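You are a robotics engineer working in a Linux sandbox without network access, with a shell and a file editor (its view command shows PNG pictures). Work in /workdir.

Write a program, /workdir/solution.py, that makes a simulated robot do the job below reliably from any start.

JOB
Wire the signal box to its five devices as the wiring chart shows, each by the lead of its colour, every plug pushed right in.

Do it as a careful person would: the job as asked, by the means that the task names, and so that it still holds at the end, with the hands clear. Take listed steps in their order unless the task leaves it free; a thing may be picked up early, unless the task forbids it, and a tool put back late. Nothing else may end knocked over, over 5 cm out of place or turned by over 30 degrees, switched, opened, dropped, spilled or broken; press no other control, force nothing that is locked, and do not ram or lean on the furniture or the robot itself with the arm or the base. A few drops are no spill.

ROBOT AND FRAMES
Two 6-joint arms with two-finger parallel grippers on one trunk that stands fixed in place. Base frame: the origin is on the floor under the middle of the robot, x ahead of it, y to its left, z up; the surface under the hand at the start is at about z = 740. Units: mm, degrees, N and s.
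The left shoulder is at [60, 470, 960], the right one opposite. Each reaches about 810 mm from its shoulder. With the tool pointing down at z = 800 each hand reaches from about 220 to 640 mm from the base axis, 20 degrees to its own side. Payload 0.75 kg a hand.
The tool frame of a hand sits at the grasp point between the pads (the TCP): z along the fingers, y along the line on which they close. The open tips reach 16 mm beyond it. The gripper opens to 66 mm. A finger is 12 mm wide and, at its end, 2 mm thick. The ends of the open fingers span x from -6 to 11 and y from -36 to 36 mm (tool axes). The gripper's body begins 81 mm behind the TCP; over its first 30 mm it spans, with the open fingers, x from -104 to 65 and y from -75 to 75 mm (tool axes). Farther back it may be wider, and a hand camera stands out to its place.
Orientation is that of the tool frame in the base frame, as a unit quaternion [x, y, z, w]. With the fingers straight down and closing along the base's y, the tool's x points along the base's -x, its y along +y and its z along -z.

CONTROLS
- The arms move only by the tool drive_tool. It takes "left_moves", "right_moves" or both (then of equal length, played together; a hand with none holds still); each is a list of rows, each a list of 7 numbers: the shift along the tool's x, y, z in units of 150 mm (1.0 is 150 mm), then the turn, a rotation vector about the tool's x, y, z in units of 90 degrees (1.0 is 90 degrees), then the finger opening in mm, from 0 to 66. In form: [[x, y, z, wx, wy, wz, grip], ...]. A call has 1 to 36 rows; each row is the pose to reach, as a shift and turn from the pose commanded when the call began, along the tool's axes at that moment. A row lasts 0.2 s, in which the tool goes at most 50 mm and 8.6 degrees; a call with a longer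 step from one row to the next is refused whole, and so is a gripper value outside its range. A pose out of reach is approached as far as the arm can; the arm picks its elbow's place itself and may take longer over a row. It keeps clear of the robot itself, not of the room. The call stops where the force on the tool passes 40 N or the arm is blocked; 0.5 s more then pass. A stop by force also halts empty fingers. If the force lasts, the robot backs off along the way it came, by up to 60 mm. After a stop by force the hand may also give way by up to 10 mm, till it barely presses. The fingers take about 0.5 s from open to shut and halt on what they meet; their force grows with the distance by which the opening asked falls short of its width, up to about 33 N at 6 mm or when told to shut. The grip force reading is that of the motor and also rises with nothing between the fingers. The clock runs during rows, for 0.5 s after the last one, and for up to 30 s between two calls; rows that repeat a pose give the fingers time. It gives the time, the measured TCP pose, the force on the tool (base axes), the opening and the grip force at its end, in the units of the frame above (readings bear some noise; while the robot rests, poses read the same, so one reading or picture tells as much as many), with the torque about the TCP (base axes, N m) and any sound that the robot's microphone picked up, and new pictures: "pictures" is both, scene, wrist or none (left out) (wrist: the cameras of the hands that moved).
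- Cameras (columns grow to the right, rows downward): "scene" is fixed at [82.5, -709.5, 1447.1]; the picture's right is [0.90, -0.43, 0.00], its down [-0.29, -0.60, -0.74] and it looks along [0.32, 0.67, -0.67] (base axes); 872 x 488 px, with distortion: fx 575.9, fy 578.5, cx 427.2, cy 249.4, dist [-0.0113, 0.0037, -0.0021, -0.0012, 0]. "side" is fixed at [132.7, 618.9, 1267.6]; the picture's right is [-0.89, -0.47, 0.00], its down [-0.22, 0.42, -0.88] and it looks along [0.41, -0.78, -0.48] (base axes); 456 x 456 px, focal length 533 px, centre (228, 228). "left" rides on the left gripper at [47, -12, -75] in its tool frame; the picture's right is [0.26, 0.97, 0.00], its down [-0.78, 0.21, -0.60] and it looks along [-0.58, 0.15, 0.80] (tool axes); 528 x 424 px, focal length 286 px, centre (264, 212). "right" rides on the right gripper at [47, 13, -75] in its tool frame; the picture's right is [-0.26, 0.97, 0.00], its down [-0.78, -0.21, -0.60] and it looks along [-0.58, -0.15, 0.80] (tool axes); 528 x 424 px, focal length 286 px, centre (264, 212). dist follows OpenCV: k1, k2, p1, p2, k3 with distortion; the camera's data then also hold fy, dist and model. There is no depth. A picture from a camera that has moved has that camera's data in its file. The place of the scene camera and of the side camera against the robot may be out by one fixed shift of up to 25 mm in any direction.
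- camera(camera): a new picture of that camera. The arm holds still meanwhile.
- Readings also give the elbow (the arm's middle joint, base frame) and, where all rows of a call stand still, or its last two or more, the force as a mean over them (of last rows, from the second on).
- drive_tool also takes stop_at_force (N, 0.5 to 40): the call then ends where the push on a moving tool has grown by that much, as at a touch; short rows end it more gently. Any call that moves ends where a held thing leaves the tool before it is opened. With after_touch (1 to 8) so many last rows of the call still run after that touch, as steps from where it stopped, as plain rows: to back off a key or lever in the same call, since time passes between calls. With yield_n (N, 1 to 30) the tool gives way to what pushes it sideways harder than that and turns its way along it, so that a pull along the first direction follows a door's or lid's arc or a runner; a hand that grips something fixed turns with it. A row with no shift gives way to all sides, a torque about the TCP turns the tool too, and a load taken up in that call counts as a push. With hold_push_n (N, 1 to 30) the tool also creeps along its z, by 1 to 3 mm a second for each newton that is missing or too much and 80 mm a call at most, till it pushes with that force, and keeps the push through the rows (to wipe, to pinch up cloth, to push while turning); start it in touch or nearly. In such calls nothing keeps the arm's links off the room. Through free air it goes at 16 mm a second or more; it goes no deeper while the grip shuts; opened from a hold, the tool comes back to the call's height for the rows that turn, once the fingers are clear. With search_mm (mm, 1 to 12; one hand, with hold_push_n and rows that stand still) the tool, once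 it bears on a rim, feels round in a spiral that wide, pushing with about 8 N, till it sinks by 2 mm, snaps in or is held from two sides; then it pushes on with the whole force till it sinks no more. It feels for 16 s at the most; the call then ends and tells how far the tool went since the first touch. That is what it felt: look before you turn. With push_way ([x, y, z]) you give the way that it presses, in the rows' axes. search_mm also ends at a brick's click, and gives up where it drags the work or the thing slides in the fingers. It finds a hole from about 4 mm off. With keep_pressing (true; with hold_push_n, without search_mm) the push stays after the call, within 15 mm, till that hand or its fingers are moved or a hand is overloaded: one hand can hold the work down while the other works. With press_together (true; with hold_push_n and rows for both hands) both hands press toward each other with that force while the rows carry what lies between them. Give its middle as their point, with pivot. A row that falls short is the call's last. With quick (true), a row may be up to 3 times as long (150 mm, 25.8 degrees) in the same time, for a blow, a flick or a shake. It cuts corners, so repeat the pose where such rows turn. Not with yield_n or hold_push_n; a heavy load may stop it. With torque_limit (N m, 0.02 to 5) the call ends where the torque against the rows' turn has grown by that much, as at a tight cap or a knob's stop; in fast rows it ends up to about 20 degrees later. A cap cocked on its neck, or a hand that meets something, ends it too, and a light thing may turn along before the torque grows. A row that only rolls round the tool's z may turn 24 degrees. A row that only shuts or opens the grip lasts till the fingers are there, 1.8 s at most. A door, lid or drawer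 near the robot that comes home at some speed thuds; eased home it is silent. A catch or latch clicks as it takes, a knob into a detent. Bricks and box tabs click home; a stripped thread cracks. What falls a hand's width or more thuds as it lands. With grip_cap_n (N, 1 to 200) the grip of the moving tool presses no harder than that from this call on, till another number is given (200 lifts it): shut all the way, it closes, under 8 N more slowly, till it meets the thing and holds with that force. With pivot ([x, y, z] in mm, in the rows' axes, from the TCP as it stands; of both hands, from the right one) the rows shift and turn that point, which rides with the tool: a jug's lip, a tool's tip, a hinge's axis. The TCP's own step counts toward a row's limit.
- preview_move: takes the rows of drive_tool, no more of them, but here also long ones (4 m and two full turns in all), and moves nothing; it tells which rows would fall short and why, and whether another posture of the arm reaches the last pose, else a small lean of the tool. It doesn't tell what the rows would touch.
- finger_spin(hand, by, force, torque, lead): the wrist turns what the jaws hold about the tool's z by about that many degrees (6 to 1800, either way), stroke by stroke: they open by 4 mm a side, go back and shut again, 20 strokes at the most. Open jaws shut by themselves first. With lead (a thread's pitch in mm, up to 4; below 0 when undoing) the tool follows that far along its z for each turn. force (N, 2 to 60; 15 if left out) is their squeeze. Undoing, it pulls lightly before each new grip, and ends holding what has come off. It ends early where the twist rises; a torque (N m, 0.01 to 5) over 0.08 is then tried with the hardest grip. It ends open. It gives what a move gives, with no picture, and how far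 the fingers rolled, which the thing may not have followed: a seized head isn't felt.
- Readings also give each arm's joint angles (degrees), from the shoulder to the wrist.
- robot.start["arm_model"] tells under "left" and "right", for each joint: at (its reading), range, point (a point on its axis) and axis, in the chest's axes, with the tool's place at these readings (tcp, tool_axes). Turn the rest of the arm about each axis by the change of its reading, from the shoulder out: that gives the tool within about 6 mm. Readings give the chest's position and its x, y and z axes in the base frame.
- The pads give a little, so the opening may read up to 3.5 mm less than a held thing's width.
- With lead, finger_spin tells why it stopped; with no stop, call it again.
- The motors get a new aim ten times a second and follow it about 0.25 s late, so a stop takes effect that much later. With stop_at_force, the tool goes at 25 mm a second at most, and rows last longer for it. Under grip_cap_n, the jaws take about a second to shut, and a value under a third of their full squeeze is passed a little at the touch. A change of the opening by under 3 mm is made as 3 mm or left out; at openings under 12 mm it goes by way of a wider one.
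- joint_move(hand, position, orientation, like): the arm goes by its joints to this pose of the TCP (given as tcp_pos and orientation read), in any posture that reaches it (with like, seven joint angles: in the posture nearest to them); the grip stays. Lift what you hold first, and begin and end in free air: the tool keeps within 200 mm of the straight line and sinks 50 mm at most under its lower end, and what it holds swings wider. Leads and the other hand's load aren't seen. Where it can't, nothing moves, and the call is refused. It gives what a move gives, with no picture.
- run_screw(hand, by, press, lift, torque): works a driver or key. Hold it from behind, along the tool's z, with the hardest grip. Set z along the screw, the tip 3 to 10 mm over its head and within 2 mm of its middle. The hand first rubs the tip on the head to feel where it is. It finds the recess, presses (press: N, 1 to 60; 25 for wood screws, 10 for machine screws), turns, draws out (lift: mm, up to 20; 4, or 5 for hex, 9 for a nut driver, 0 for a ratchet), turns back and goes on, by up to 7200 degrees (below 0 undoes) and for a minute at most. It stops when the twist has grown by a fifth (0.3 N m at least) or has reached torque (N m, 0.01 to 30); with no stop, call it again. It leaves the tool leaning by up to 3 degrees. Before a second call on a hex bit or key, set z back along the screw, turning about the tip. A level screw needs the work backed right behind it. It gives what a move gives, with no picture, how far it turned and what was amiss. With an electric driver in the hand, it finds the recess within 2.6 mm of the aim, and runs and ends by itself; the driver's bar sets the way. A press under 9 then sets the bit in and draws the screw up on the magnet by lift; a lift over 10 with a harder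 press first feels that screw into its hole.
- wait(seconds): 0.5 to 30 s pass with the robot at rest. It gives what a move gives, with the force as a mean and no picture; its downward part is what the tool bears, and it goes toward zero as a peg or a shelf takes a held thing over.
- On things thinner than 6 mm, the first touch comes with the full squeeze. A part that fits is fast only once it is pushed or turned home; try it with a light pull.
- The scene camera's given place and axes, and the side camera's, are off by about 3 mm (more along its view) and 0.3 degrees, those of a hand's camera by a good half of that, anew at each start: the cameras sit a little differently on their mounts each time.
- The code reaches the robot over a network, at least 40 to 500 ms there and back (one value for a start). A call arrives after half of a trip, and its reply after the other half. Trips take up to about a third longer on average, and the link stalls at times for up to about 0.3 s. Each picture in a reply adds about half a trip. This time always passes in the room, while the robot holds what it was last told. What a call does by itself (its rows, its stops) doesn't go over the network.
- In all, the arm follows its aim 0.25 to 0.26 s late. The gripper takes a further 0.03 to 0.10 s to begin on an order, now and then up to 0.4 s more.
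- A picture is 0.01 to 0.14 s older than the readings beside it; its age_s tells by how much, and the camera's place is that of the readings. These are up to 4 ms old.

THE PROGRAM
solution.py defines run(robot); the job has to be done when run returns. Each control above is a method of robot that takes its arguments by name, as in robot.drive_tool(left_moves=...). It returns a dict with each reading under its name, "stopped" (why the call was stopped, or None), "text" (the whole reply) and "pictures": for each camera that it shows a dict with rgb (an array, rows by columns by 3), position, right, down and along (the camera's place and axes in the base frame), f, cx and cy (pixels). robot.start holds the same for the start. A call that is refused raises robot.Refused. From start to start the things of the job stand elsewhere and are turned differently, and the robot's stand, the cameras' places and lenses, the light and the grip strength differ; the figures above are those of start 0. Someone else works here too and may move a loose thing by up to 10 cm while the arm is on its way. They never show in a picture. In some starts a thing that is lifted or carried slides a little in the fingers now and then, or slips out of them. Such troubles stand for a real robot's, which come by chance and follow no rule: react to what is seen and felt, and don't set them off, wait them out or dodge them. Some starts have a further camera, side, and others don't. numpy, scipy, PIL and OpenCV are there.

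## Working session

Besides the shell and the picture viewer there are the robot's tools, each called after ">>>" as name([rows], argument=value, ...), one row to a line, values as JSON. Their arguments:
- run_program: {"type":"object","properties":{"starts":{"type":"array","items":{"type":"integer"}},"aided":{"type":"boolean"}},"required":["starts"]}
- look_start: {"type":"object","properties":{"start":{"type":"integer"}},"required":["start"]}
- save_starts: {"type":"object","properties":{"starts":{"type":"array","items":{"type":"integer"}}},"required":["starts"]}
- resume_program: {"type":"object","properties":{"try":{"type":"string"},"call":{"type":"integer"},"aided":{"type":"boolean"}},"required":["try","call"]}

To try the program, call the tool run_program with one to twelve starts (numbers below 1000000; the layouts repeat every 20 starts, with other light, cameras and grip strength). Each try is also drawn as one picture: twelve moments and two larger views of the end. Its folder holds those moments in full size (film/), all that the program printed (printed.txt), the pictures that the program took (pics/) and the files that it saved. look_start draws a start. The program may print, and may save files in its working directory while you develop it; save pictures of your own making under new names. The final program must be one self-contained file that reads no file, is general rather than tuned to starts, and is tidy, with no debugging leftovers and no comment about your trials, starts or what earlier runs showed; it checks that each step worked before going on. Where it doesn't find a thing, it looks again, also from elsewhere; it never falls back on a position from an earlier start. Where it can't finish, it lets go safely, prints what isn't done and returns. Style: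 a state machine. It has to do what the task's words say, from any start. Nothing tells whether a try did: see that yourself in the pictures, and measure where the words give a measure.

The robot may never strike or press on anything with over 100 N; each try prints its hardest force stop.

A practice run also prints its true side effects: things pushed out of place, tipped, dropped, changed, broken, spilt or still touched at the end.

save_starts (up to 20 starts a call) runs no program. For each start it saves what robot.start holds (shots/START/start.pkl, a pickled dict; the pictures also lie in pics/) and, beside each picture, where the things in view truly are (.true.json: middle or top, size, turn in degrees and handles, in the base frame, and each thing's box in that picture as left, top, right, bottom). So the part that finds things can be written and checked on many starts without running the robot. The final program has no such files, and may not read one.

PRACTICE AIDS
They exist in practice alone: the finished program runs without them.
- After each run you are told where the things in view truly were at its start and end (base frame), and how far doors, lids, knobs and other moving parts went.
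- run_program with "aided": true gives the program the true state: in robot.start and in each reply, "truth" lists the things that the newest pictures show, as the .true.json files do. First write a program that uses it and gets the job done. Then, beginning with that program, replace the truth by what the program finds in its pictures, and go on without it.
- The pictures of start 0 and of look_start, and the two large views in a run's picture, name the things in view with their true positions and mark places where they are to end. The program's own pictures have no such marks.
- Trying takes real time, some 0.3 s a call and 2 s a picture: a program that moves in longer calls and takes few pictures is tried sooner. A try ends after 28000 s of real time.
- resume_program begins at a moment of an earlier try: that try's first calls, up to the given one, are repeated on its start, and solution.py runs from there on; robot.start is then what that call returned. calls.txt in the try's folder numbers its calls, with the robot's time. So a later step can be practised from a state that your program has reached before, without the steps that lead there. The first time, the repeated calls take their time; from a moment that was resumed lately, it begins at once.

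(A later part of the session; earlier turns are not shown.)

View /workdir/v/z.png

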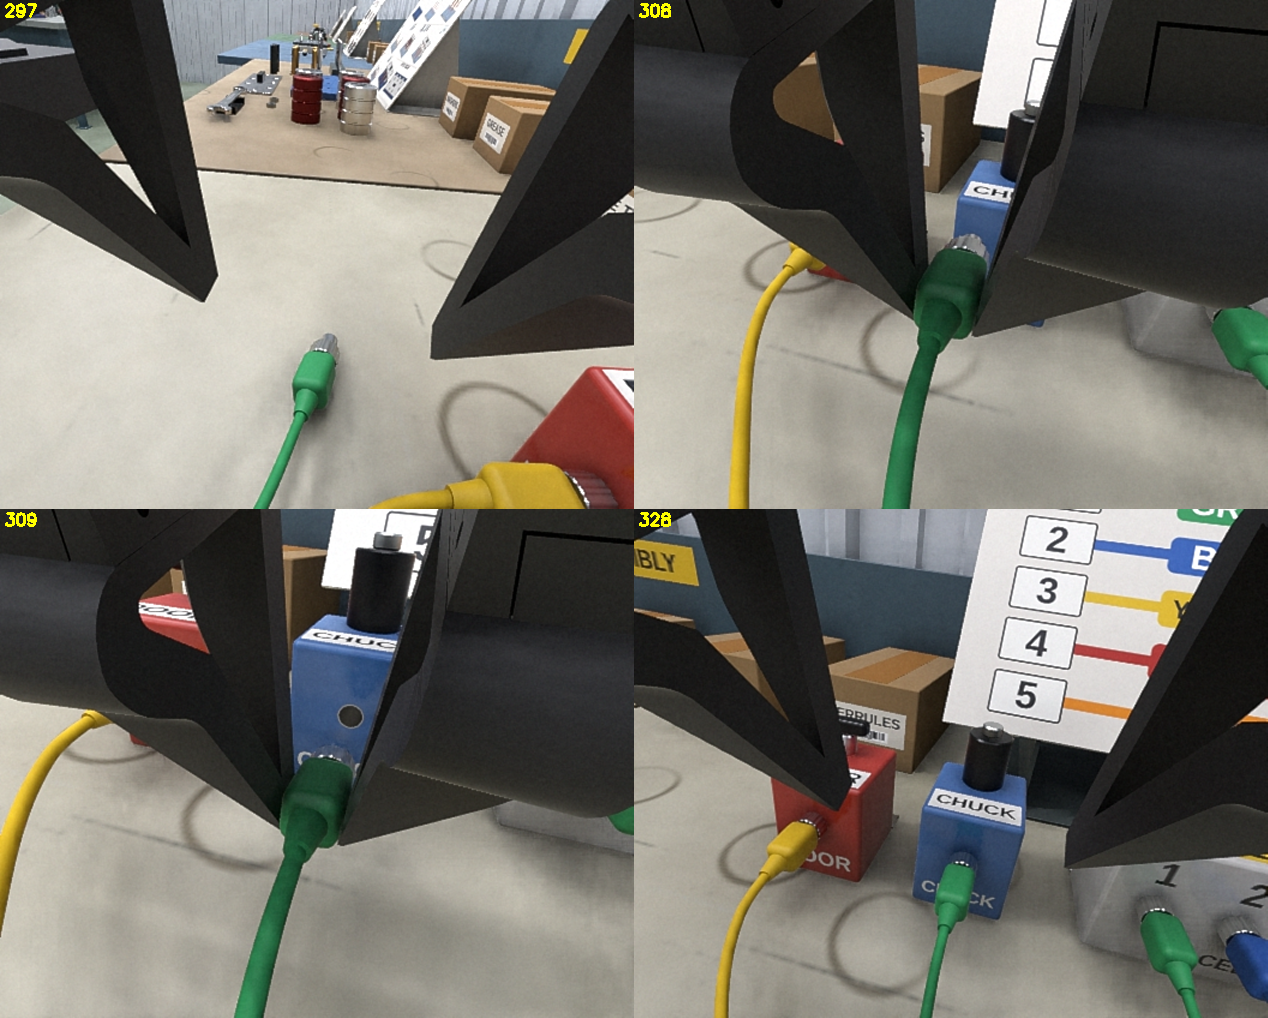

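```bash
cd /workdir; wc -l src/*.py; cat src/f_job.py
```

```text
  164 src/a_head.py
  251 src/b_row.py
  318 src/c_plug.py
   46 src/d_chart.py
  121 src/e_arm.py
  544 src/f_job.py
 1444 total
# ------------------------------------------------------------------ the job

OUTLOOKS = {  # x, y, z, heading and tilt of the hand
    'left': [(400, 200, 900, 0, 10), (400, 60, 930, -15, 5), (430, 110, 860, -5, 20)],
    'right': [(400, -420, 900, 0, 10), (400, -270, 930, 15, 5), (400, -130, 890, 10, 15), (335, -140, 1010, 5, 22)]}
CHART_OUTLOOKS = [(370, -130, 1000, 15, 22), (370, -130, 1000, -5, 22), (400, -90, 1020, 25, 25), (400, -190, 1020, -10, 25)]
RESTS = {'left': (330, 330, 1000, 0, 10), 'right': (330, -420, 1000, 0, 10)}
AIMING_TILTS = (20, 24, 13)     # at which the hand's camera sees both the held plug and its socket
TILTS = AIMING_TILTS + (30, 5, -8, -20)
ROLL = 20.0             # about the pin, toward the shoulder, for a socket that is else too far
FINGER_REACH = 18.5     # of the closed tips below the grasp point
HAND_CORNERS = np.array([(x, side * y, z) for x, y, z in ((-104, 25, -81), (65, 25, -81), (0, 75, -81), (-6, 16, 18))
                         for side in (-1, 1)])
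PROBES = np.array([(0, y, z) for y in np.linspace(-4, 4, 21) for z in np.linspace(-6, 6, 31)])
PLUG_WIDTH = 16.8       # a wider grip has the plug on edge, or a lead with it
TRIES = 10


def grasp_pose(plug, tilt, where=BODY):
    R = plug.axes @ hand_axes(0, tilt)
    return plug.along(where) + R[:, 2] * (FINGER_REACH - PLUG_HALF) / (R[:, 2] @ plug.axes[:, 2]), R


def outlook_pose(outlook):
    return np.array(outlook[:3], float), hand_axes(*outlook[3:])


class Job:
    """The state machine: each state does one step, checks it and returns the next state."""

    def __init__(self, robot):
        self.robot = robot
        self.arms = [Arm(robot, 'left'), Arm(robot, 'right')]
        self.row, self.bench = Row(self.arms), Bench()
        self.wanted = {}                            # the colour for each socket
        self.seated = {}                            # the sockets that are done, with the gap last seen at each
        self.ways = {}                              # the arm, tilt and roll with which each socket is served
        self.count = Counter()
        self.grasps = []                            # each plug as it lay when it was gripped, and where
        self.arm = self.arms[0]                     # the arm at work; the other one rests
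        self.plug = self.socket = None              # the task in hand
        self.keep_off = []                          # courses of leads from which the plug is to be taken away
        self.where = self.tilt = self.spot = None   # how it is gripped, and where it is to be laid
        self.held = self.hole = None                # the plug in the hand's frame; the socket's mouth

    def run(self):
        state = self.survey
        while state:
            try:
                state = state()
            except (Trouble, self.robot.Refused):
                state = self.recover if self.again('trouble', 60) else None
        self.finish()

    # ---- helpers

    def again(self, what, limit):
        """Counts a try; tells whether it is within the limit."""
        self.count[what] += 1
        return self.count[what] <= limit

    def once(self, what, socket):
        """Whether this is asked for the first time since the socket was last tried."""
        return self.again((what, socket, self.count[socket]), 1)

    def use(self, arm):
        if arm is not self.arm:
            self.arm.move(*outlook_pose(RESTS[self.arm.side]))
            self.arm = arm

    def look(self, p, R):
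        self.arm.opening = WIDE
        return self.arm.move(p, R, picture=True)

    def study(self, view):
        """Improves the calibration and the knowledge of the table by a new view."""
        for old in self.row.views:
            old.shed()
        self.row.measure(view)
        self.row.adjust((1, .5))
        self.bench.note(view, self.row.face, {self.wanted[s] for s in self.open_sockets()}, [self.home(s) for s in self.wanted])
        return view

    def open_sockets(self):
        return [s for s in self.wanted if s not in self.seated]

    def home(self, socket, roll=0):
        """The plug as it sits when right in."""
        return Plug(self.wanted[socket], self.row.socket(socket) - X * (PLUG_TIP - PIN_LENGTH), turn(X * roll))

    def tasks(self):
        """The loose plug for each open socket; a lead's ends keep their order, so that it makes no loop."""
        tasks = {}
        for colour in HUES:
            sockets = [s for s in self.open_sockets() if self.wanted[s] == colour]
            plugs = self.bench.best(colour, len(sockets))
            shifts = np.subtract.outer([p.middle[1] for p in plugs], [self.row.socket(s)[1] for s in sockets])
            tasks.update((sockets[j], plugs[i]) for i, j in zip(*linear_sum_assignment(shifts ** 2)))
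        return tasks

    def arms_for(self, point):
        """Both arms, the nearer first."""
        return sorted(self.arms, key=lambda arm: abs(arm.chain.points[1, 1] - point[1]))

    def clear_of_row(self, p, R):
        """Whether the hand keeps off the housings, their knobs and the lamp's tower."""
        x, y, z = (p + HAND_CORNERS @ R.T - [self.row.face, self.row.y['LAMP'], TABLE]).T
        return np.all((x < -3) | (x < 22) & (z > 86) | (z > np.where(np.abs(y) < 55, 163, 116)))

    def can_work(self, arm, p, R):
        """Whether the hand gets to this pose and can draw back from it."""
        return self.clear_of_row(p, R) and arm.reaches(p, R) and arm.reaches(p - 80 * R[:, 2], R)

    def tilt_for(self, arm, plugs, where=BODY, tilts=TILTS):
        """A tilt at which the arm can hold a plug in all these poses, or None."""
        return next((tilt for tilt in tilts if all(self.can_work(arm, *grasp_pose(plug, tilt, where)) for plug in plugs)), None)

    def way_for(self, plugs, socket, arms):
        """An arm, tilt and roll by which a plug in any of these poses gets to the socket, or None."""
        y = self.row.socket(socket)[1]
        for roll, arm in ((roll, arm) for roll in (0, ROLL) for arm in arms):
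            side = np.sign(arm.chain.points[1, 1] - y)
            if not (roll and any(0 < side * (self.row.socket(s)[1] - y) < 60 for s in self.wanted)):
                tilt = self.tilt_for(arm, plugs + [self.home(socket, -side * roll)], tilts=AIMING_TILTS)
                if tilt:
                    return arm, tilt, -side * roll
        return None

    def hindrance(self, plug, where):
        """How far leads and other plugs are in the way of the fingers at this hold."""
        fingers = [plug.along(where) + side * 13 * plug.axes[:, 1] for side in (-1, 1)]
        others = [other.along(along) for other in self.bench.plugs if other is not plug and other.sure
                  for along in (-15, -4, 7, 17)]
        return (max(0, plug.pinching[where] / HARMLESS - 1)
                + sum(max(0, overhang(self.home(s), plug.along(where)) - 3) for s in self.seated) / 2
                + 3 * any(np.linalg.norm(other - finger) < 10 for other in others for finger in fingers))

    def hindered(self, plug):
        return plug.crossed or self.hindrance(plug, BODY) > 0

    def cost(self, plug, where):
        """The hindrance, and more if the plug is still where it was gripped like this before."""
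        failures = sum(hold == where and old.colour == plug.colour and np.linalg.norm(old.middle - plug.middle) < 20
                       for old, hold in self.grasps)
        return self.hindrance(plug, where) + failures ** 2 + 1.5 * (where != BODY)

    def holding(self):
        return self.arm.opening == SHUT and self.arm.width > (12 if self.where == BODY else .8)

    def check_hold(self):
        if not self.holding():
            raise Trouble('the plug has slipped out')

    def steer(self, tip, force=0, **options):
        """Brings the pin's end to a place with the plug square to the row, pushing it on with a force."""
        return self.arm.move(*self.steering(tip), press=(force * X, tip) if force else None, **options)

    def laying(self, spot):
        """The hand's pose that puts the held plug into this pose."""
        R = spot.axes @ self.held.axes.T
        return spot.middle - R @ self.held.middle, R

    def steering(self, tip):
        return self.laying(Plug(self.held.colour, tip - PLUG_TIP * X, turn(X * self.ways[self.socket][2])))

    def tip(self):
        """The pin's end, counted from the socket's mouth."""
        return self.held.carried(*self.arm.pose()).along(PLUG_TIP) - self.hole

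    def gap(self, socket):
        """Looks how far the plug stands out of the socket; None if none is seen there."""
        arm, tilt, roll = self.ways[socket]
        self.use(arm)
        home = self.home(socket, roll)
        p, R = grasp_pose(home, tilt)
        patch = Patch(self.study(self.look(p - 80 * R[:, 2] - 15 * X, R)), home, covered=0)
        guess = max((home.moved(np.r_[-out, np.zeros(5)]) for out in (0, 4, 8)), key=patch.score)
        plug = patch.fit(guess, (5, 1, .5, 0, 1, 3))
        own, bare, _ = patch.shares(plug)
        gap = home.middle[0] - plug.middle[0]
        return gap if own > .5 and bare < .25 and gap < PIN_LENGTH + 1 else None

    def judge(self, socket, limit):
        """Notes the socket as done if its gap is under the limit; else returns the state that pushes again, if any."""
        self.seated.pop(socket, None)
        gap = self.gap(socket)
        if gap is not None and gap < limit:
            self.seated[socket] = gap
        elif gap is not None and self.again((socket, 'pushes'), 6):
            _, self.tilt, roll = self.ways[socket]
            self.socket, self.plug = socket, self.home(socket, roll).moved(np.r_[-max(gap, 0), np.zeros(5)])
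            return self.regrasp
        return None

    def close_on(self, plug, rise=0):
        """Sets the fingers astride the plug, so much higher than usual, and closes them; tells whether they hold it."""
        arm, (p, R) = self.arm, grasp_pose(plug, self.tilt, self.where)
        arm.opening, p = NARROW, p + rise * Z
        for back in (45, 28, 18, 4):
            arm.move(p - back * R[:, 2], R, step=15.)
        if p[2] < TABLE + FINGER_REACH + 1:
            arm.move(p, R, press=(-4 * Z, p))
            arm.relax()
        else:
            arm.move(p, R)
        if (p - arm.pose()[0]) @ R[:, 2] < 8:
            arm.grip(SHUT)
        at, axes = arm.pose()
        middle = plug.middle + axes[:, 1] * ((at - plug.along(self.where)) @ axes[:, 1])
        self.held = Plug(plug.colour, middle, axes @ R.T @ plug.axes).within(at, axes)
        arm.snapped = False
        return self.holding() and arm.width < NARROW - 3

    # ---- states

    def survey(self):
        """Finds the box and the devices and calibrates both arms on them."""
        if not self.again('survey', 4):
            return None
        shift = (self.count['survey'] - 1) * np.array([-12, 20 * (-1) ** self.count['survey'], 10, 0, 0])
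        for arm in self.arms:
            self.use(arm)
            for outlook in OUTLOOKS[arm.side]:
                self.row.search(self.look(*outlook_pose(outlook + shift)))
        if not self.row.y:
            return self.survey
        self.row.calibrate()
        if len(self.row.y) < len(UNITS):
            for view in self.row.views:
                self.row.search(view, calibrated=True)
            self.row.calibrate()
        fitting = [sum((self.row.misses(v) < 1.5).sum() for v in self.row.views if v.arm is arm) for arm in self.arms]
        if len(self.row.y) < len(UNITS) or min(fitting) < 15:
            return self.survey
        for view in self.row.views:
            self.bench.note(view, self.row.face, set(HUES), [])
        return self.learn_wiring

    def learn_wiring(self):
        """Reads the chart, from further places if need be."""
        votes, view = {}, self.row.views[-1]
        for outlook in CHART_OUTLOOKS + [None]:
            read_chart(view, self.row.face, votes)
            wiring = wiring_from(votes)
            if wiring:
                self.wanted = {socket: colour for colour, sockets in wiring.items() for socket in sockets}
                return self.choose
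            view = outlook and self.look(*outlook_pose(outlook))
        return None

    def choose(self):
        """Picks the next socket; a plug that its lead would cover is first taken out of the way."""
        sockets = [s for s in self.open_sockets() if self.count[s] < TRIES]
        tasks = {s: plug for s, plug in self.tasks().items() if s in sockets}
        for self.socket in sockets:
            self.plug = tasks.get(self.socket)
            if self.plug and not self.plug.sure and self.once('peer', self.socket):
                return self.peer
            if not (self.plug and self.plug.sure) and self.once('search', self.socket):
                return self.search
        if not tasks:
            self.count.update({s: 2 for s in sockets})
            return self.choose if sockets else self.inspect
        sequence, done = Sequence({s: self.home(s) for s in self.wanted}, tasks, self.bench.bends), frozenset(self.seated)
        first = min(tasks, key=lambda s: sequence.after(s, done)[0] + .3 * self.count[s]
                    + .3 * self.hindered(tasks[s]) + (not tasks[s].sure))
        order = sequence.after(first, done)[1]
        self.socket, self.keep_off = first, []
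        for i, socket in enumerate(order):
            plug, stages = tasks[socket], (done | {first}, done | set(order[:i]))
            if (i and min(sequence.risk(socket, stage) for stage in stages) > sequence.risk(socket, done) + .6
                    and plug.sure and not self.hindered(plug) and not self.count[socket, 'shifts']):
                self.socket = socket
                self.keep_off = [sequence.course(colour, stage) for stage in stages
                                 for colour, pair in sequence.pairs.items() if pair & stage and colour != plug.colour]
                break
        self.plug = tasks[self.socket]
        return self.approach

    def search(self):
        """Looks over the table for a missing plug, from other places each time."""
        colour = self.wanted[self.socket]
        middle = np.mean([self.row.socket(s)[1] for s in self.wanted if self.wanted[s] == colour])
        x, z, heading = [(350, 930, 0), (420, 880, 20), (300, 900, -20)][self.count[self.socket, 'searches'] % 3]
        self.count[self.socket, 'searches'] += 1
        for y in sorted(range(-520, 300, 115), key=lambda y: abs(y - middle)):
            self.use(self.arms_for((x, y))[0])
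            self.study(self.look(*outlook_pose((x, y, z, heading, 5))))
            if sum(p.sure for p in self.bench.best(colour, 2)) >= sum(self.wanted[s] == colour for s in self.open_sockets()):
                break
        return self.choose

    def peer(self):
        """Looks at a half hidden plug from its sides."""
        plug, arm = self.plug, self.arms_for(self.plug.middle)[0]
        for heading in (35, -35):
            aside = Plug(plug.colour, plug.middle, turn(Z * heading))
            tilt = self.tilt_for(arm, [aside], CABLE)
            if tilt:
                self.use(arm)
                p, R = grasp_pose(aside, tilt, CABLE)
                self.study(self.look(p - 95 * R[:, 2], R))
        return self.choose

    def approach(self):
        """Takes a close look at the plug, along the way that the fingers will go."""
        plug, socket, arms = self.plug, self.socket, self.arms_for(self.row.socket(self.socket))
        way = self.way_for([plug], socket, arms)
        options = ((arm, where, self.tilt_for(arm, [plug], where)) for where in HOLDS for arm in ([way[0]] if way else arms))
        arm, where, tilt = next((option for option in options if option[2]), (None,) * 3)
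        if arm is None or not self.again((socket, 'looks', self.count[socket]), 6):
            return self.tug
        self.use(arm)
        p, R = grasp_pose(plug, tilt, where)
        view = self.study(self.look(p - 85 * R[:, 2], R))
        self.bench.forget(plug)
        seen = [p for p in self.bench.plugs if p.colour == plug.colour and p.view is view
                and np.linalg.norm(p.middle - plug.middle) < 25]
        self.plug = next((p for p in seen if p.sure), None)
        if self.plug:
            return self.plan if abs(wrap(self.plug.heading - plug.heading)) < 25 else self.choose
        patch = Patch(view, plug)
        self.plug = Find(patch.fit(plug, (2, 2, 0, 0, 0, 5)), patch)
        if not self.plug.likely:
            return self.choose
        self.plug.sure = plug.sure
        self.bench.plugs = [self.plug] + [p for p in self.bench.plugs if p not in seen]
        return self.plan

    def plan(self):
        """Decides between taking the plug to its socket and laying it at a better place first."""
        arm, plug, socket = self.arm, self.plug, self.socket
        way = self.way_for([plug], socket, [arm])
        for where in sorted(HOLDS, key=lambda where: self.cost(plug, where)):
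            if self.cost(plug, where) > 6 + 4 * self.count[socket, 'tugs'] or not self.tilt_for(arm, [plug], where):
                continue
            if where == BODY and way and not self.keep_off:
                self.ways[socket], self.tilt, self.where, self.spot = way, way[1], BODY, None
                return self.grasp
            for spot in self.bench.spots(plug, self.row.face, self.keep_off):
                self.tilt = self.tilt_for(arm, [spot, plug], where)
                strays = [spot.moved(np.array([0, 10, 0, 0, 0, -20]) * side) for side in (-1, 1)]
                if self.tilt and self.way_for(strays, socket, self.arms):
                    self.where, self.spot = where, spot
                    self.count[socket] += not self.again((socket, 'shifts'), 6)
                    return self.grasp
        return self.tug

    def grasp(self):
        """Takes the plug up from the table, drawing it out first from under what hinders it."""
        arm, plug, hindered = self.arm, self.plug, self.hindered(self.plug)
        beside = plug.pinching[self.where] > HARMLESS
        self.bench.forget(plug)
        self.grasps.append((plug, self.where))
        if (not self.close_on(plug, 6 * (beside and self.where == BODY))
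                or beside and arm.width > PLUG_WIDTH and self.again((self.socket, 'pinches'), 2)):
            self.count[self.socket] += 1
            return self.let_go
        if hindered and self.where != NUT:
            p, R = arm.pose()
            arm.move(p + 4 * Z, R)
            arm.move(p + 4 * Z - 35 * turn(Z * np.clip(plug.heading, -45, 45))[:, 0], R, step=10.)
        arm.back_off(70)
        self.check_hold()
        return self.carry if self.spot is None else self.lay_down

    def tug(self):
        """Drags a plug that cannot be gripped where it lies into the open by its lead."""
        plug = self.plug
        self.bench.forget(plug)
        self.count.update([self.socket, (self.socket, 'tugs'), (self.socket, 'shifts')])
        behind = np.clip(plug.along(-70)[:2], (370, -520), (420, 280))
        self.use(self.arms_for(behind)[0])
        view = self.look(*outlook_pose((behind[0] - 30, behind[1], 900, 0, 5)))
        for piece in sorted(lead_pieces(view, plug), key=lambda piece: self.cost(piece, CABLE)):
            way = piece.along(CABLE) - plug.middle - 80 * X
            drawn = Plug(piece.colour, piece.middle + 70 * way / np.linalg.norm(way), piece.axes)
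            for arm in self.arms_for(piece.middle):
                self.tilt, self.where = self.tilt_for(arm, [piece, drawn], CABLE), CABLE
                if self.tilt and self.cost(piece, CABLE) < 10 and drawn.along(CABLE)[0] > 230:
                    self.use(arm)
                    self.grasps.append((piece, CABLE))
                    p, R = grasp_pose(piece, self.tilt, CABLE)
                    arm.move(p - 85 * R[:, 2], R)
                    if self.close_on(piece):
                        arm.move(p + 10 * Z, R)
                        arm.move(p + 10 * Z + drawn.middle - piece.middle, R, step=10.)
                    return self.let_go
        return self.choose

    def lay_down(self):
        """Lays the plug on the chosen spot."""
        p, R = self.laying(self.spot)
        for height in (65, 20, 6):
            self.arm.move(p + height * Z, R, step=25.)
        if self.arm.pose()[0][2] < p[2] + 12:       # else it already rests on another plug
            self.arm.move(p, R, press=(-2 * Z, p))
        return self.let_go

    def let_go(self):
        """Opens the fingers, rises and looks at what lies there."""
        self.arm.relax()
        self.arm.grip(NARROW)
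        p, R = self.arm.pose()
        above = p + R[:, 2] * (TABLE + 130 - p[2]) / R[2, 2]
        self.arm.move((p + above) / 2, R, step=20.)
        self.study(self.look(above, R))
        return self.choose

    def carry(self):
        """Brings the plug before its socket, over the leads already plugged."""
        self.count[self.socket] += 1
        self.count['aims'] = self.count[self.socket, 'pushes'] = 0
        self.steer(self.row.socket(self.socket) + (-40, 0, 35), step=25.)
        self.check_hold()
        return self.aim

    def aim(self):
        """Measures the plug in the fingers, against two backgrounds, and the socket."""
        self.count['aims'] += 1
        socket = self.row.socket(self.socket)
        if self.count['aims'] > 1:
            self.steer(socket - 26 * X, step=10.)
        aside = 12 * (-1) ** (self.count['aims'] + 1) * np.sign(self.arm.chain.points[1, 1] - socket[1])
        other = self.steer(socket + (-36, aside, 32), step=15., picture=True)
        view = self.steer(socket - 26 * X, step=15., picture=True)
        self.check_hold()
        self.row.measure(view)
        self.row.adjust((1, .5))
        self.hole = self.row.socket_seen(self.socket, view)
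        view.keep_common(other)
        expected = self.held.carried(view.hand, view.hand_axes)
        patch = Patch(view, expected, covered=0)
        plug = patch.fit(expected, (3, 2, 1, 0, 2, 4))
        if self.count['aims'] > 1 or np.linalg.norm(plug.middle - expected.middle) > 3:
            plug = patch.fit(plug, (6, 2, 4, 0, 6, 4))
        square = view.hand_axes @ hand_axes(0, self.tilt).T
        plug = Plug(plug.colour, plug.along(BODY_MIDDLE) - BODY_MIDDLE * square[:, 0], square)
        patch = Patch(view, plug, covered=0)
        plug = patch.fit_held(plug, (-25, 25, 45) if self.arm.width > PLUG_WIDTH else (0,))
        off_hold = (view.hand + view.hand_axes[:, 2] * (FINGER_REACH - PLUG_HALF) - plug.along(BODY)) @ plug.axes - 2 * Z
        if patch.shares(plug)[0] < .75 or np.abs(off_hold).max() > 9 or self.count['aims'] > 2:
            return self.put_aside
        self.held = plug.within(view.hand, view.hand_axes)
        askew = np.linalg.norm(turn_vector(plug.axes.T @ square)) > 7
        p, R = self.steering(self.hole + PIN_LENGTH * X)
        return self.put_aside if askew and not (self.arm.reaches(p, R) and self.clear_of_row(p, R)) else self.feel

    def feel(self):
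        """Tries the pin at the socket; each time it meets the face, the likeliest place left comes next."""
        chance = np.exp(-((PROBES / (1, 1.3, 1.8)) ** 2).sum(1) / 2 / self.count['aims'])
        slant = X + .25 * Y * np.sign(self.arm.chain.points[1, 1] - self.hole[1])    # keeps the waist turning one way
        for _ in range(7 * self.count['aims']):
            offset = PROBES[chance.argmax()]
            for depth in (-15, -9, -4, 3):
                self.steer(self.hole + offset + depth * slant, step=6.)
            self.check_hold()
            for force in (6, 11, 12, 13, 14):
                depth = self.tip()[0]
                self.steer(self.hole + offset + (depth + 1) * X, force)
                if self.tip()[0] > 4.4:
                    return self.push
                if force > 6 and self.tip()[0] < depth + .35:
                    break
            for place, weight in ((self.tip(), .95), (offset, .4)):
                chance *= 1 - weight * np.exp(-(np.linalg.norm((PROBES - place)[:, 1:], axis=1) / 1.3) ** 3)
        return self.aim

    def push(self):
        """Pushes the plug along its axis, harder by steps, until it snaps in, and then firmly home."""
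        line = self.tip() * (Y + Z)
        try:
            for force in (12, 16, 20, 23, 26, 29):
                if not self.arm.snapped:
                    self.steer(self.hole + line + (self.tip()[0] + 1) * X, force)
            if self.arm.snapped:
                self.steer(self.hole + line + (self.tip()[0] + .5) * X, 19)
        except Trouble:
            pass
        pushes = self.count[self.socket, 'pushes']
        if not self.arm.snapped and pushes > 2:
            return self.put_aside
        return self.release if self.arm.snapped or pushes or self.count['aims'] > 1 else self.aim

    def release(self):
        """Lets go of the plug and looks whether it is right in."""
        self.arm.relax()
        self.arm.grip(NARROW)
        self.arm.back_off(45)
        limit = 1 if self.count[self.socket, 'pushes'] else .2 if self.arm.snapped else -np.inf
        return self.judge(self.socket, limit) or self.choose

    def regrasp(self):
        """Takes a new hold on a plug that stands out of its socket."""
        self.where, self.hole = BODY, self.row.socket(self.socket)
        if not self.close_on(self.plug):
            return self.release
        self.arm.snapped = self.count[self.socket, 'pushes'] == 1 and self.tip()[0] > PIN_LENGTH - 2
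        return self.push

    def put_aside(self):
        """Takes the plug away from the row to lay it down."""
        p, R = self.arm.pose()
        self.arm.move(p - X * max(0, p[0] - self.row.face + 70), R, step=10.)
        self.arm.move(np.r_[self.arm.pose()[0][:2], max(p[2], TABLE + 85)], R)
        for self.spot in self.bench.spots(self.held.carried(*self.arm.pose()), self.row.face):
            if self.can_work(self.arm, *self.laying(self.spot)):
                return self.lay_down
        return self.let_go

    def recover(self):
        """Frees the hand after a step that went wrong."""
        self.arm.relax()
        if not self.wanted:
            self.arm.back_off(40)
            return self.survey
        return self.put_aside if self.holding() and self.held and self.once('aside', self.socket) else self.let_go

    def inspect(self):
        """Looks once more at every plug, since later leads may have pulled at it."""
        if not self.again('inspect', 15):
            return None
        for socket in sorted(self.seated, key=lambda s: self.row.socket(s)[1], reverse=self.arm is self.arms[0]):
            state = self.judge(socket, self.seated[socket] + (.55 if self.once('check', socket) else 1))
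            if socket not in self.seated:
                return state or self.choose
        return None

    def finish(self):
        """Clears the hands and tells what is not done."""
        try:
            self.arm.grip(max(self.arm.opening, NARROW))
            self.arm.back_off(30)
            self.arm.move(*outlook_pose(RESTS[self.arm.side]))
        except (Trouble, self.robot.Refused) as trouble:
            print('The hand could not go back to its rest: %s' % trouble)
        if not self.wanted:
            print('Not done: nothing is wired, as the box, the devices or the chart could not be made out.')
        for socket in self.open_sockets():
            print('Not done: the %s lead is not plugged into %s.' % (self.wanted[socket], socket))


def run(robot):
    Job(robot).run()
```

```bash
cd /workdir; cat src/a_head.py src/e_arm.py
```

```text
"""Wires the signal box to its five devices as the wiring chart shows.

The hand cameras find the box, the devices, the chart and the plugs. The lettering and sockets of
the bolted row also serve to calibrate both arms, whose readings are degrees off. Units: mm, degrees, N.
"""
import re
from collections import Counter
from functools import lru_cache

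import cv2
import numpy as np
from scipy.optimize import linear_sum_assignment, minimize

X, Y, Z = np.eye(3)
TABLE = 740.0
HUES = {'red': 358, 'orange': 29, 'yellow': 48, 'green': 148, 'blue': 222}
DEVICES = ('DOOR', 'CHUCK', 'AIR', 'LAMP', 'STOP')
PORTS = ('1', '2', '3', '4', '5')
WIDE, NARROW, SHUT = 66.0, 26.0, 0.0     # finger openings


# ------------------------------------------------------------------ geometry

def turn(vector):
    """Rotation matrix of a rotation vector."""
    return cv2.Rodrigues(np.radians(np.asarray(vector, float)))[0]


def turn_vector(matrix):
    return np.degrees(cv2.Rodrigues(matrix)[0].ravel())


def from_quaternion(quaternion):
    v, w = np.array(quaternion[:3], float), quaternion[3]
    size = max(np.linalg.norm(v), 1e-9)
    return turn(v / size * 2 * np.degrees(np.arctan2(size, w)))


def nearest_rotation(matrix):
    u, _, vt = np.linalg.svd(matrix)
    return u @ vt


def wrap(angle):
    return (angle + 180) % 360 - 180


def apart(first, last):
    """The distance and the angle between two poses."""
    return np.linalg.norm([last[0] - first[0], turn_vector(last[1] @ first[1].T)], axis=1)


def between(first, last, share):
    """The pose at a share of the straight way from one pose to another."""
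    (p0, R0), (p1, R1) = first, last
    return p0 + share * (p1 - p0), turn(share * turn_vector(R1 @ R0.T)) @ R0


def hand_axes(heading, tilt):
    """Tool axes with the fingers down, their tips swung forward along the heading by the tilt."""
    return turn(Z * heading) @ turn(Y * (180 - tilt))


class Chain:
    """Kinematics of one arm."""
    JOINTS = [0, 1, 3, 4, 5, 6]

    def __init__(self, start, side):
        model, chest = start['arm_model'][side], np.array(start['chest position'])
        axes = np.array(model['axis'])[self.JOINTS]
        self.axes = axes / np.linalg.norm(axes, axis=1, keepdims=True)
        self.points = np.array(model['point'])[self.JOINTS] + chest
        self.at = np.array(model['at'])[self.JOINTS]
        self.range = np.array(model['range'])[self.JOINTS]
        self.tcp = np.array(model['tcp']) + chest
        self.tool = nearest_rotation(np.array(model['tool_axes']).T)

    def forward(self, q):
        """The tool's place and axes, and each joint's point and axis."""
        R, t, points, axes = np.eye(3), np.zeros(3), np.empty((6, 3)), np.empty((6, 3))
        for i in range(6):
            points[i], axes[i] = R @ self.points[i] + t, R @ self.axes[i]
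            R = R @ turn(self.axes[i] * (q[i] - self.at[i]))
            t = points[i] - R @ self.points[i]
        return R @ self.tcp + t, R @ self.tool, points, axes

    def inverse(self, p, R, q):
        """The joint angles near q that give this pose, or None."""
        q = np.array(q, float)
        for _ in range(60):
            at, axes_now, points, axes = self.forward(q)
            error = np.r_[p - at, 3 * turn_vector(R @ axes_now.T)]
            if np.abs(error).max() < .01:
                return q
            J = np.r_[np.radians(np.cross(axes, at - points)).T, 3 * axes.T]
            step = np.linalg.solve(J.T @ J + 1e-3 * np.eye(6), J.T @ error)
            q += step * min(1, 12 / np.abs(step).max())
        return None


# ------------------------------------------------------------------ pictures

class View:
    """One picture of a hand camera, placed by the arm's calibration."""

    def __init__(self, arm, picture):
        self.arm, self.q, rgb = arm, arm.q.copy(), picture['rgb'].astype(np.float32)
        self.gray, self.value = cv2.cvtColor(rgb, cv2.COLOR_RGB2GRAY), rgb.max(2)
        self.f, self.centre = picture['f'], np.array([picture['cx'], picture['cy']]) - .5
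        p, R = arm.chain.forward(self.q)[:2]
        self.mount_axes = R.T @ nearest_rotation(np.array([picture[k] for k in ('right', 'down', 'along')]).T)
        self.mount = R.T @ (np.array(picture['position']) - p)
        self.sightings = []
        self.place()
        self.split_colours(rgb)

    def place(self):
        arm = self.arm
        p, self.hand_axes, points, self.joint_axes = arm.chain.forward(self.q + arm.joint_error)
        self.hand, self.joint_points = p + arm.stand_error, points + arm.stand_error
        self.t = self.hand + self.hand_axes @ (self.mount + arm.mount_error)
        self.R = self.hand_axes @ self.mount_axes @ turn(arm.aim_error)

    def project(self, points):
        d = (np.asarray(points) - self.t) @ self.R
        return self.f * d[..., :2] / np.maximum(d[..., 2:], 1) + self.centre

    def sees(self, point, margin=8):
        u, v = self.project(point)
        h, w = self.gray.shape
        return (point - self.t) @ self.R[:, 2] > 20 and margin < u < w - margin and margin < v < h - margin

    def flatten(self, image, middle, right, down, width, height):
        """The image as it lies on a plane; right and down are the steps of one pixel there."""
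        corner = middle - right * (width - 1) / 2 - down * (height - 1) / 2
        K = np.array([[self.f, 0, self.centre[0]], [0, self.f, self.centre[1]], [0, 0, 1]])
        H = K @ self.R.T @ np.c_[right, down, corner - self.t]
        flat = cv2.warpPerspective(image, H, (width, height), flags=cv2.INTER_LINEAR | cv2.WARP_INVERSE_MAP)
        flat[H[2, 0] * np.arange(width) + H[2, 1] * np.arange(height)[:, None] + H[2, 2] < 10] = 0
        return flat

    def split_colours(self, rgb):
        """Sets how far each pixel is of each lead's colour, and how far it is dark like the fingers."""
        low = rgb[:rgb.shape[0] // 3].reshape(-1, 3)[::7]
        plain = low[(low.min(1) > .5 * low.max(1)) & (low.max(1) > .6 * np.percentile(low.max(1), 85))]
        table = np.median(plain if len(plain) > 50 else low, axis=0)
        hue, saturation, value = cv2.split(cv2.cvtColor(rgb / np.maximum(table, 1), cv2.COLOR_RGB2HSV))
        hue -= 7 * np.clip((rgb[..., 0] - 240) / 12, 0, 1)     # where red is overexposed, orange looks yellow
        strong = np.clip((saturation - .22) / .26, 0, 1) * np.clip((saturation * value - .05) / .06, 0, 1)
        off = np.array([np.abs(wrap(hue - h)) for h in HUES.values()])
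        nearest = np.where(off.min(0) < 35, off.argmin(0), -1)
        self.tint = {name: strong * (nearest == i) for i, name in enumerate(HUES)}
        self.coloured, self.chroma = sum(self.tint.values()), saturation * value
        self.dark = np.clip((.42 - value) / .12, 0, 1) * (1 - self.coloured)

    def keep_common(self, other):
        """Keeps only colour that another view has at the same pixels: that of a thing in the fingers."""
        self.tint = {name: np.minimum(tint, other.tint[name]) for name, tint in self.tint.items()}

    def shed(self):
        """Frees the picture's memory; the pose and the sightings stay."""
        self.gray = self.value = self.tint = self.coloured = self.chroma = self.dark = None


# ------------------------------------------------------------------ the arms

class Trouble(Exception):
    """A step did not work."""


class Arm:
    """One arm, moved by its true pose. Its joints are springs with friction, so the order has to lead them."""
    STIFFNESS = np.array([3, 4.6, 5, 1.2, 2.6, .3])     # N m for each degree of lead
    SLACK = np.array([.15, 1.2, .45, 0, 0, 0])          # the lead that friction takes up
    STRETCH = 600.0                                     # from shoulder to wrist, the elbow still a little bent
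    SHORTFALL = re.compile(r'\(row (\d+):.*?short by ([\d.]+) mm and ([\d.]+) degrees')

    def __init__(self, robot, side):
        self.robot, self.side, self.chain = robot, side, Chain(robot.start, side)
        self.errors = np.zeros(15)
        self.joint_error, self.mount_error, self.aim_error, self.stand_error = np.split(self.errors, [6, 9, 12])
        self.sag, self.way = np.array([0, -.5, 0, 0, 0, 0]), np.zeros(6)
        self.opening, self.snapped, self.fell_short = WIDE, False, False
        self.read(robot.start)
        self.order = self.chain.forward(self.q)[:2]

    def read(self, reply):
        side = self.side
        angles = np.array(reply[side + '_joint angles'])[Chain.JOINTS]
        q = self.chain.inverse(np.array(reply[side + '_tcp_pos']), from_quaternion(reply[side + '_orientation']), angles)
        self.q = angles if q is None or np.abs(q - angles).max() > 3 else q
        self.width = reply[side + '_gripper_width']
        self.snapped |= any(line.startswith('heard') and 'snap' in line for line in reply.get('text', '').split('\n'))

    def pose(self):
        p, R = self.chain.forward(self.q + self.joint_error)[:2]
        return p + self.stand_error, R

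    def joints_for(self, p, R, near):
        q = self.chain.inverse(p - self.stand_error, R, near + self.joint_error)
        return None if q is None else q - self.joint_error

    def wrist(self, p, R):
        """The wrist's place for a pose, counted from the shoulder."""
        return p - self.stand_error - 200 * R[:, 2] - self.chain.points[1]

    def reaches(self, p, R):
        """Whether it has this pose with elbow and wrist well bent."""
        wrist = self.wrist(p, R)
        if np.linalg.norm(wrist) > self.STRETCH:
            return False
        waist, heading = np.degrees([np.arctan2(wrist[1], wrist[0]), np.arctan2(-R[0, 1], R[1, 1])]) * self.chain.axes[0, 2]
        q = self.joints_for(p, R, np.array([waist, 30, 90, 0, 50, waist - heading]))
        return bool(q is not None and q[2] > 33 and q[4] > 10 and abs(q[3]) < 80
                    and (q > self.chain.range[:, 0] + 4).all() and (q < self.chain.range[:, 1] - 4).all())

    def drive(self, poses, picture=False):
        """Plays orders, given as poses are read; returns a view if a picture is asked for."""
        p0, R0 = self.order
        rows = [np.r_[R0.T @ (p - p0) / 150, turn_vector(R0.T @ R) / 90, self.opening].tolist() for p, R in poses]
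        reply = self.robot.drive_tool(pictures='wrist' if picture else 'none', **{self.side + '_moves': rows})
        self.read(reply)
        shortfall = self.SHORTFALL.search(reply['text'])
        self.order, self.fell_short = poses[-1], bool(shortfall)
        if shortfall:       # the order then stays as far into that row as the arm could follow
            row, missing = int(shortfall[1]), np.array(shortfall.groups()[1:], float)
            ends = ([(p0, R0)] + poses)[row - 1:row + 1]
            size = apart(*ends)
            self.order = between(*ends, max(0, 1 - missing @ size / max(size @ size, 1e-6)))
        if reply['stopped']:
            self.order = self.chain.forward(self.q)[:2]
            raise Trouble('the %s arm was %s' % (self.side, reply['stopped']))
        return View(self, reply['pictures'][self.side]) if picture else None

    def grip(self, opening):
        """Sets the fingers and waits until they rest."""
        self.opening, start = opening, self.width
        for _ in range(4):
            before = self.width
            self.drive([self.order] * 2)
            if abs(self.width - opening) < 2 or abs(self.width - before) < .4 < abs(self.width - start):
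                break

    def move(self, p, R, press=None, step=35., picture=False):
        """Goes straight to a true pose, or as near as it reaches; press is a force to exert there, and its point."""
        before, (p0, R0), wrist = self.q, self.pose(), self.wrist(p, R)
        p = p - wrist * max(0, 1 - self.STRETCH / np.linalg.norm(wrist))
        goal = self.joints_for(p, R, before)
        if goal is None:
            raise Trouble('a place is out of reach')
        at, _, points, axes = self.chain.forward(goal)
        J = np.radians(np.cross(axes, at - points)).T
        ending = np.linalg.lstsq(np.r_[J, axes.T], np.r_[p - p0, turn_vector(R @ R0.T)], rcond=1e-3)[0]
        self.way = np.where(np.abs(ending) > .04, np.sign(ending), self.way)
        lead = self.sag + self.SLACK * self.way
        if press:
            force, point = press
            lead = lead + np.cross(axes, at + point - p - points) @ force / 1000 / self.STIFFNESS
        view = self.glide(before + lead, goal + lead, step, picture)
        if not press and not self.fell_short:
            went = ((self.q - before) * self.way > .1)[:3]
            self.sag[:3] += .7 * went * np.clip(np.linalg.solve(J[:, :3], p - self.pose()[0]), -.8, .8)
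        return view

    def glide(self, first, last, step, picture):
        """Orders a straight line between the poses of two sets of joint angles."""
        poses, start = [], self.order
        for end, stride in ((self.chain.forward(first)[:2], 45.), (self.chain.forward(last)[:2], step)):
            distance, angle = apart(start, end)
            n = int(max(min(distance / stride, 28), angle / 8)) + 1
            poses += [between(start, end, share) for share in np.arange(1, n + 1) / n]
            start = end
        return self.drive(poses + poses[-1:] * (1 + picture), picture)

    def relax(self):
        """Stops pressing and leaves every joint in the middle of its slack."""
        self.way = np.zeros(6)
        self.glide(self.q + self.sag, self.q + self.sag, 45., False)

    def back_off(self, distance, picture=False):
        """Draws the fingers back along their own direction."""
        p, R = self.pose()
        return self.move(p - distance * R[:, 2], R, step=20., picture=picture)
```

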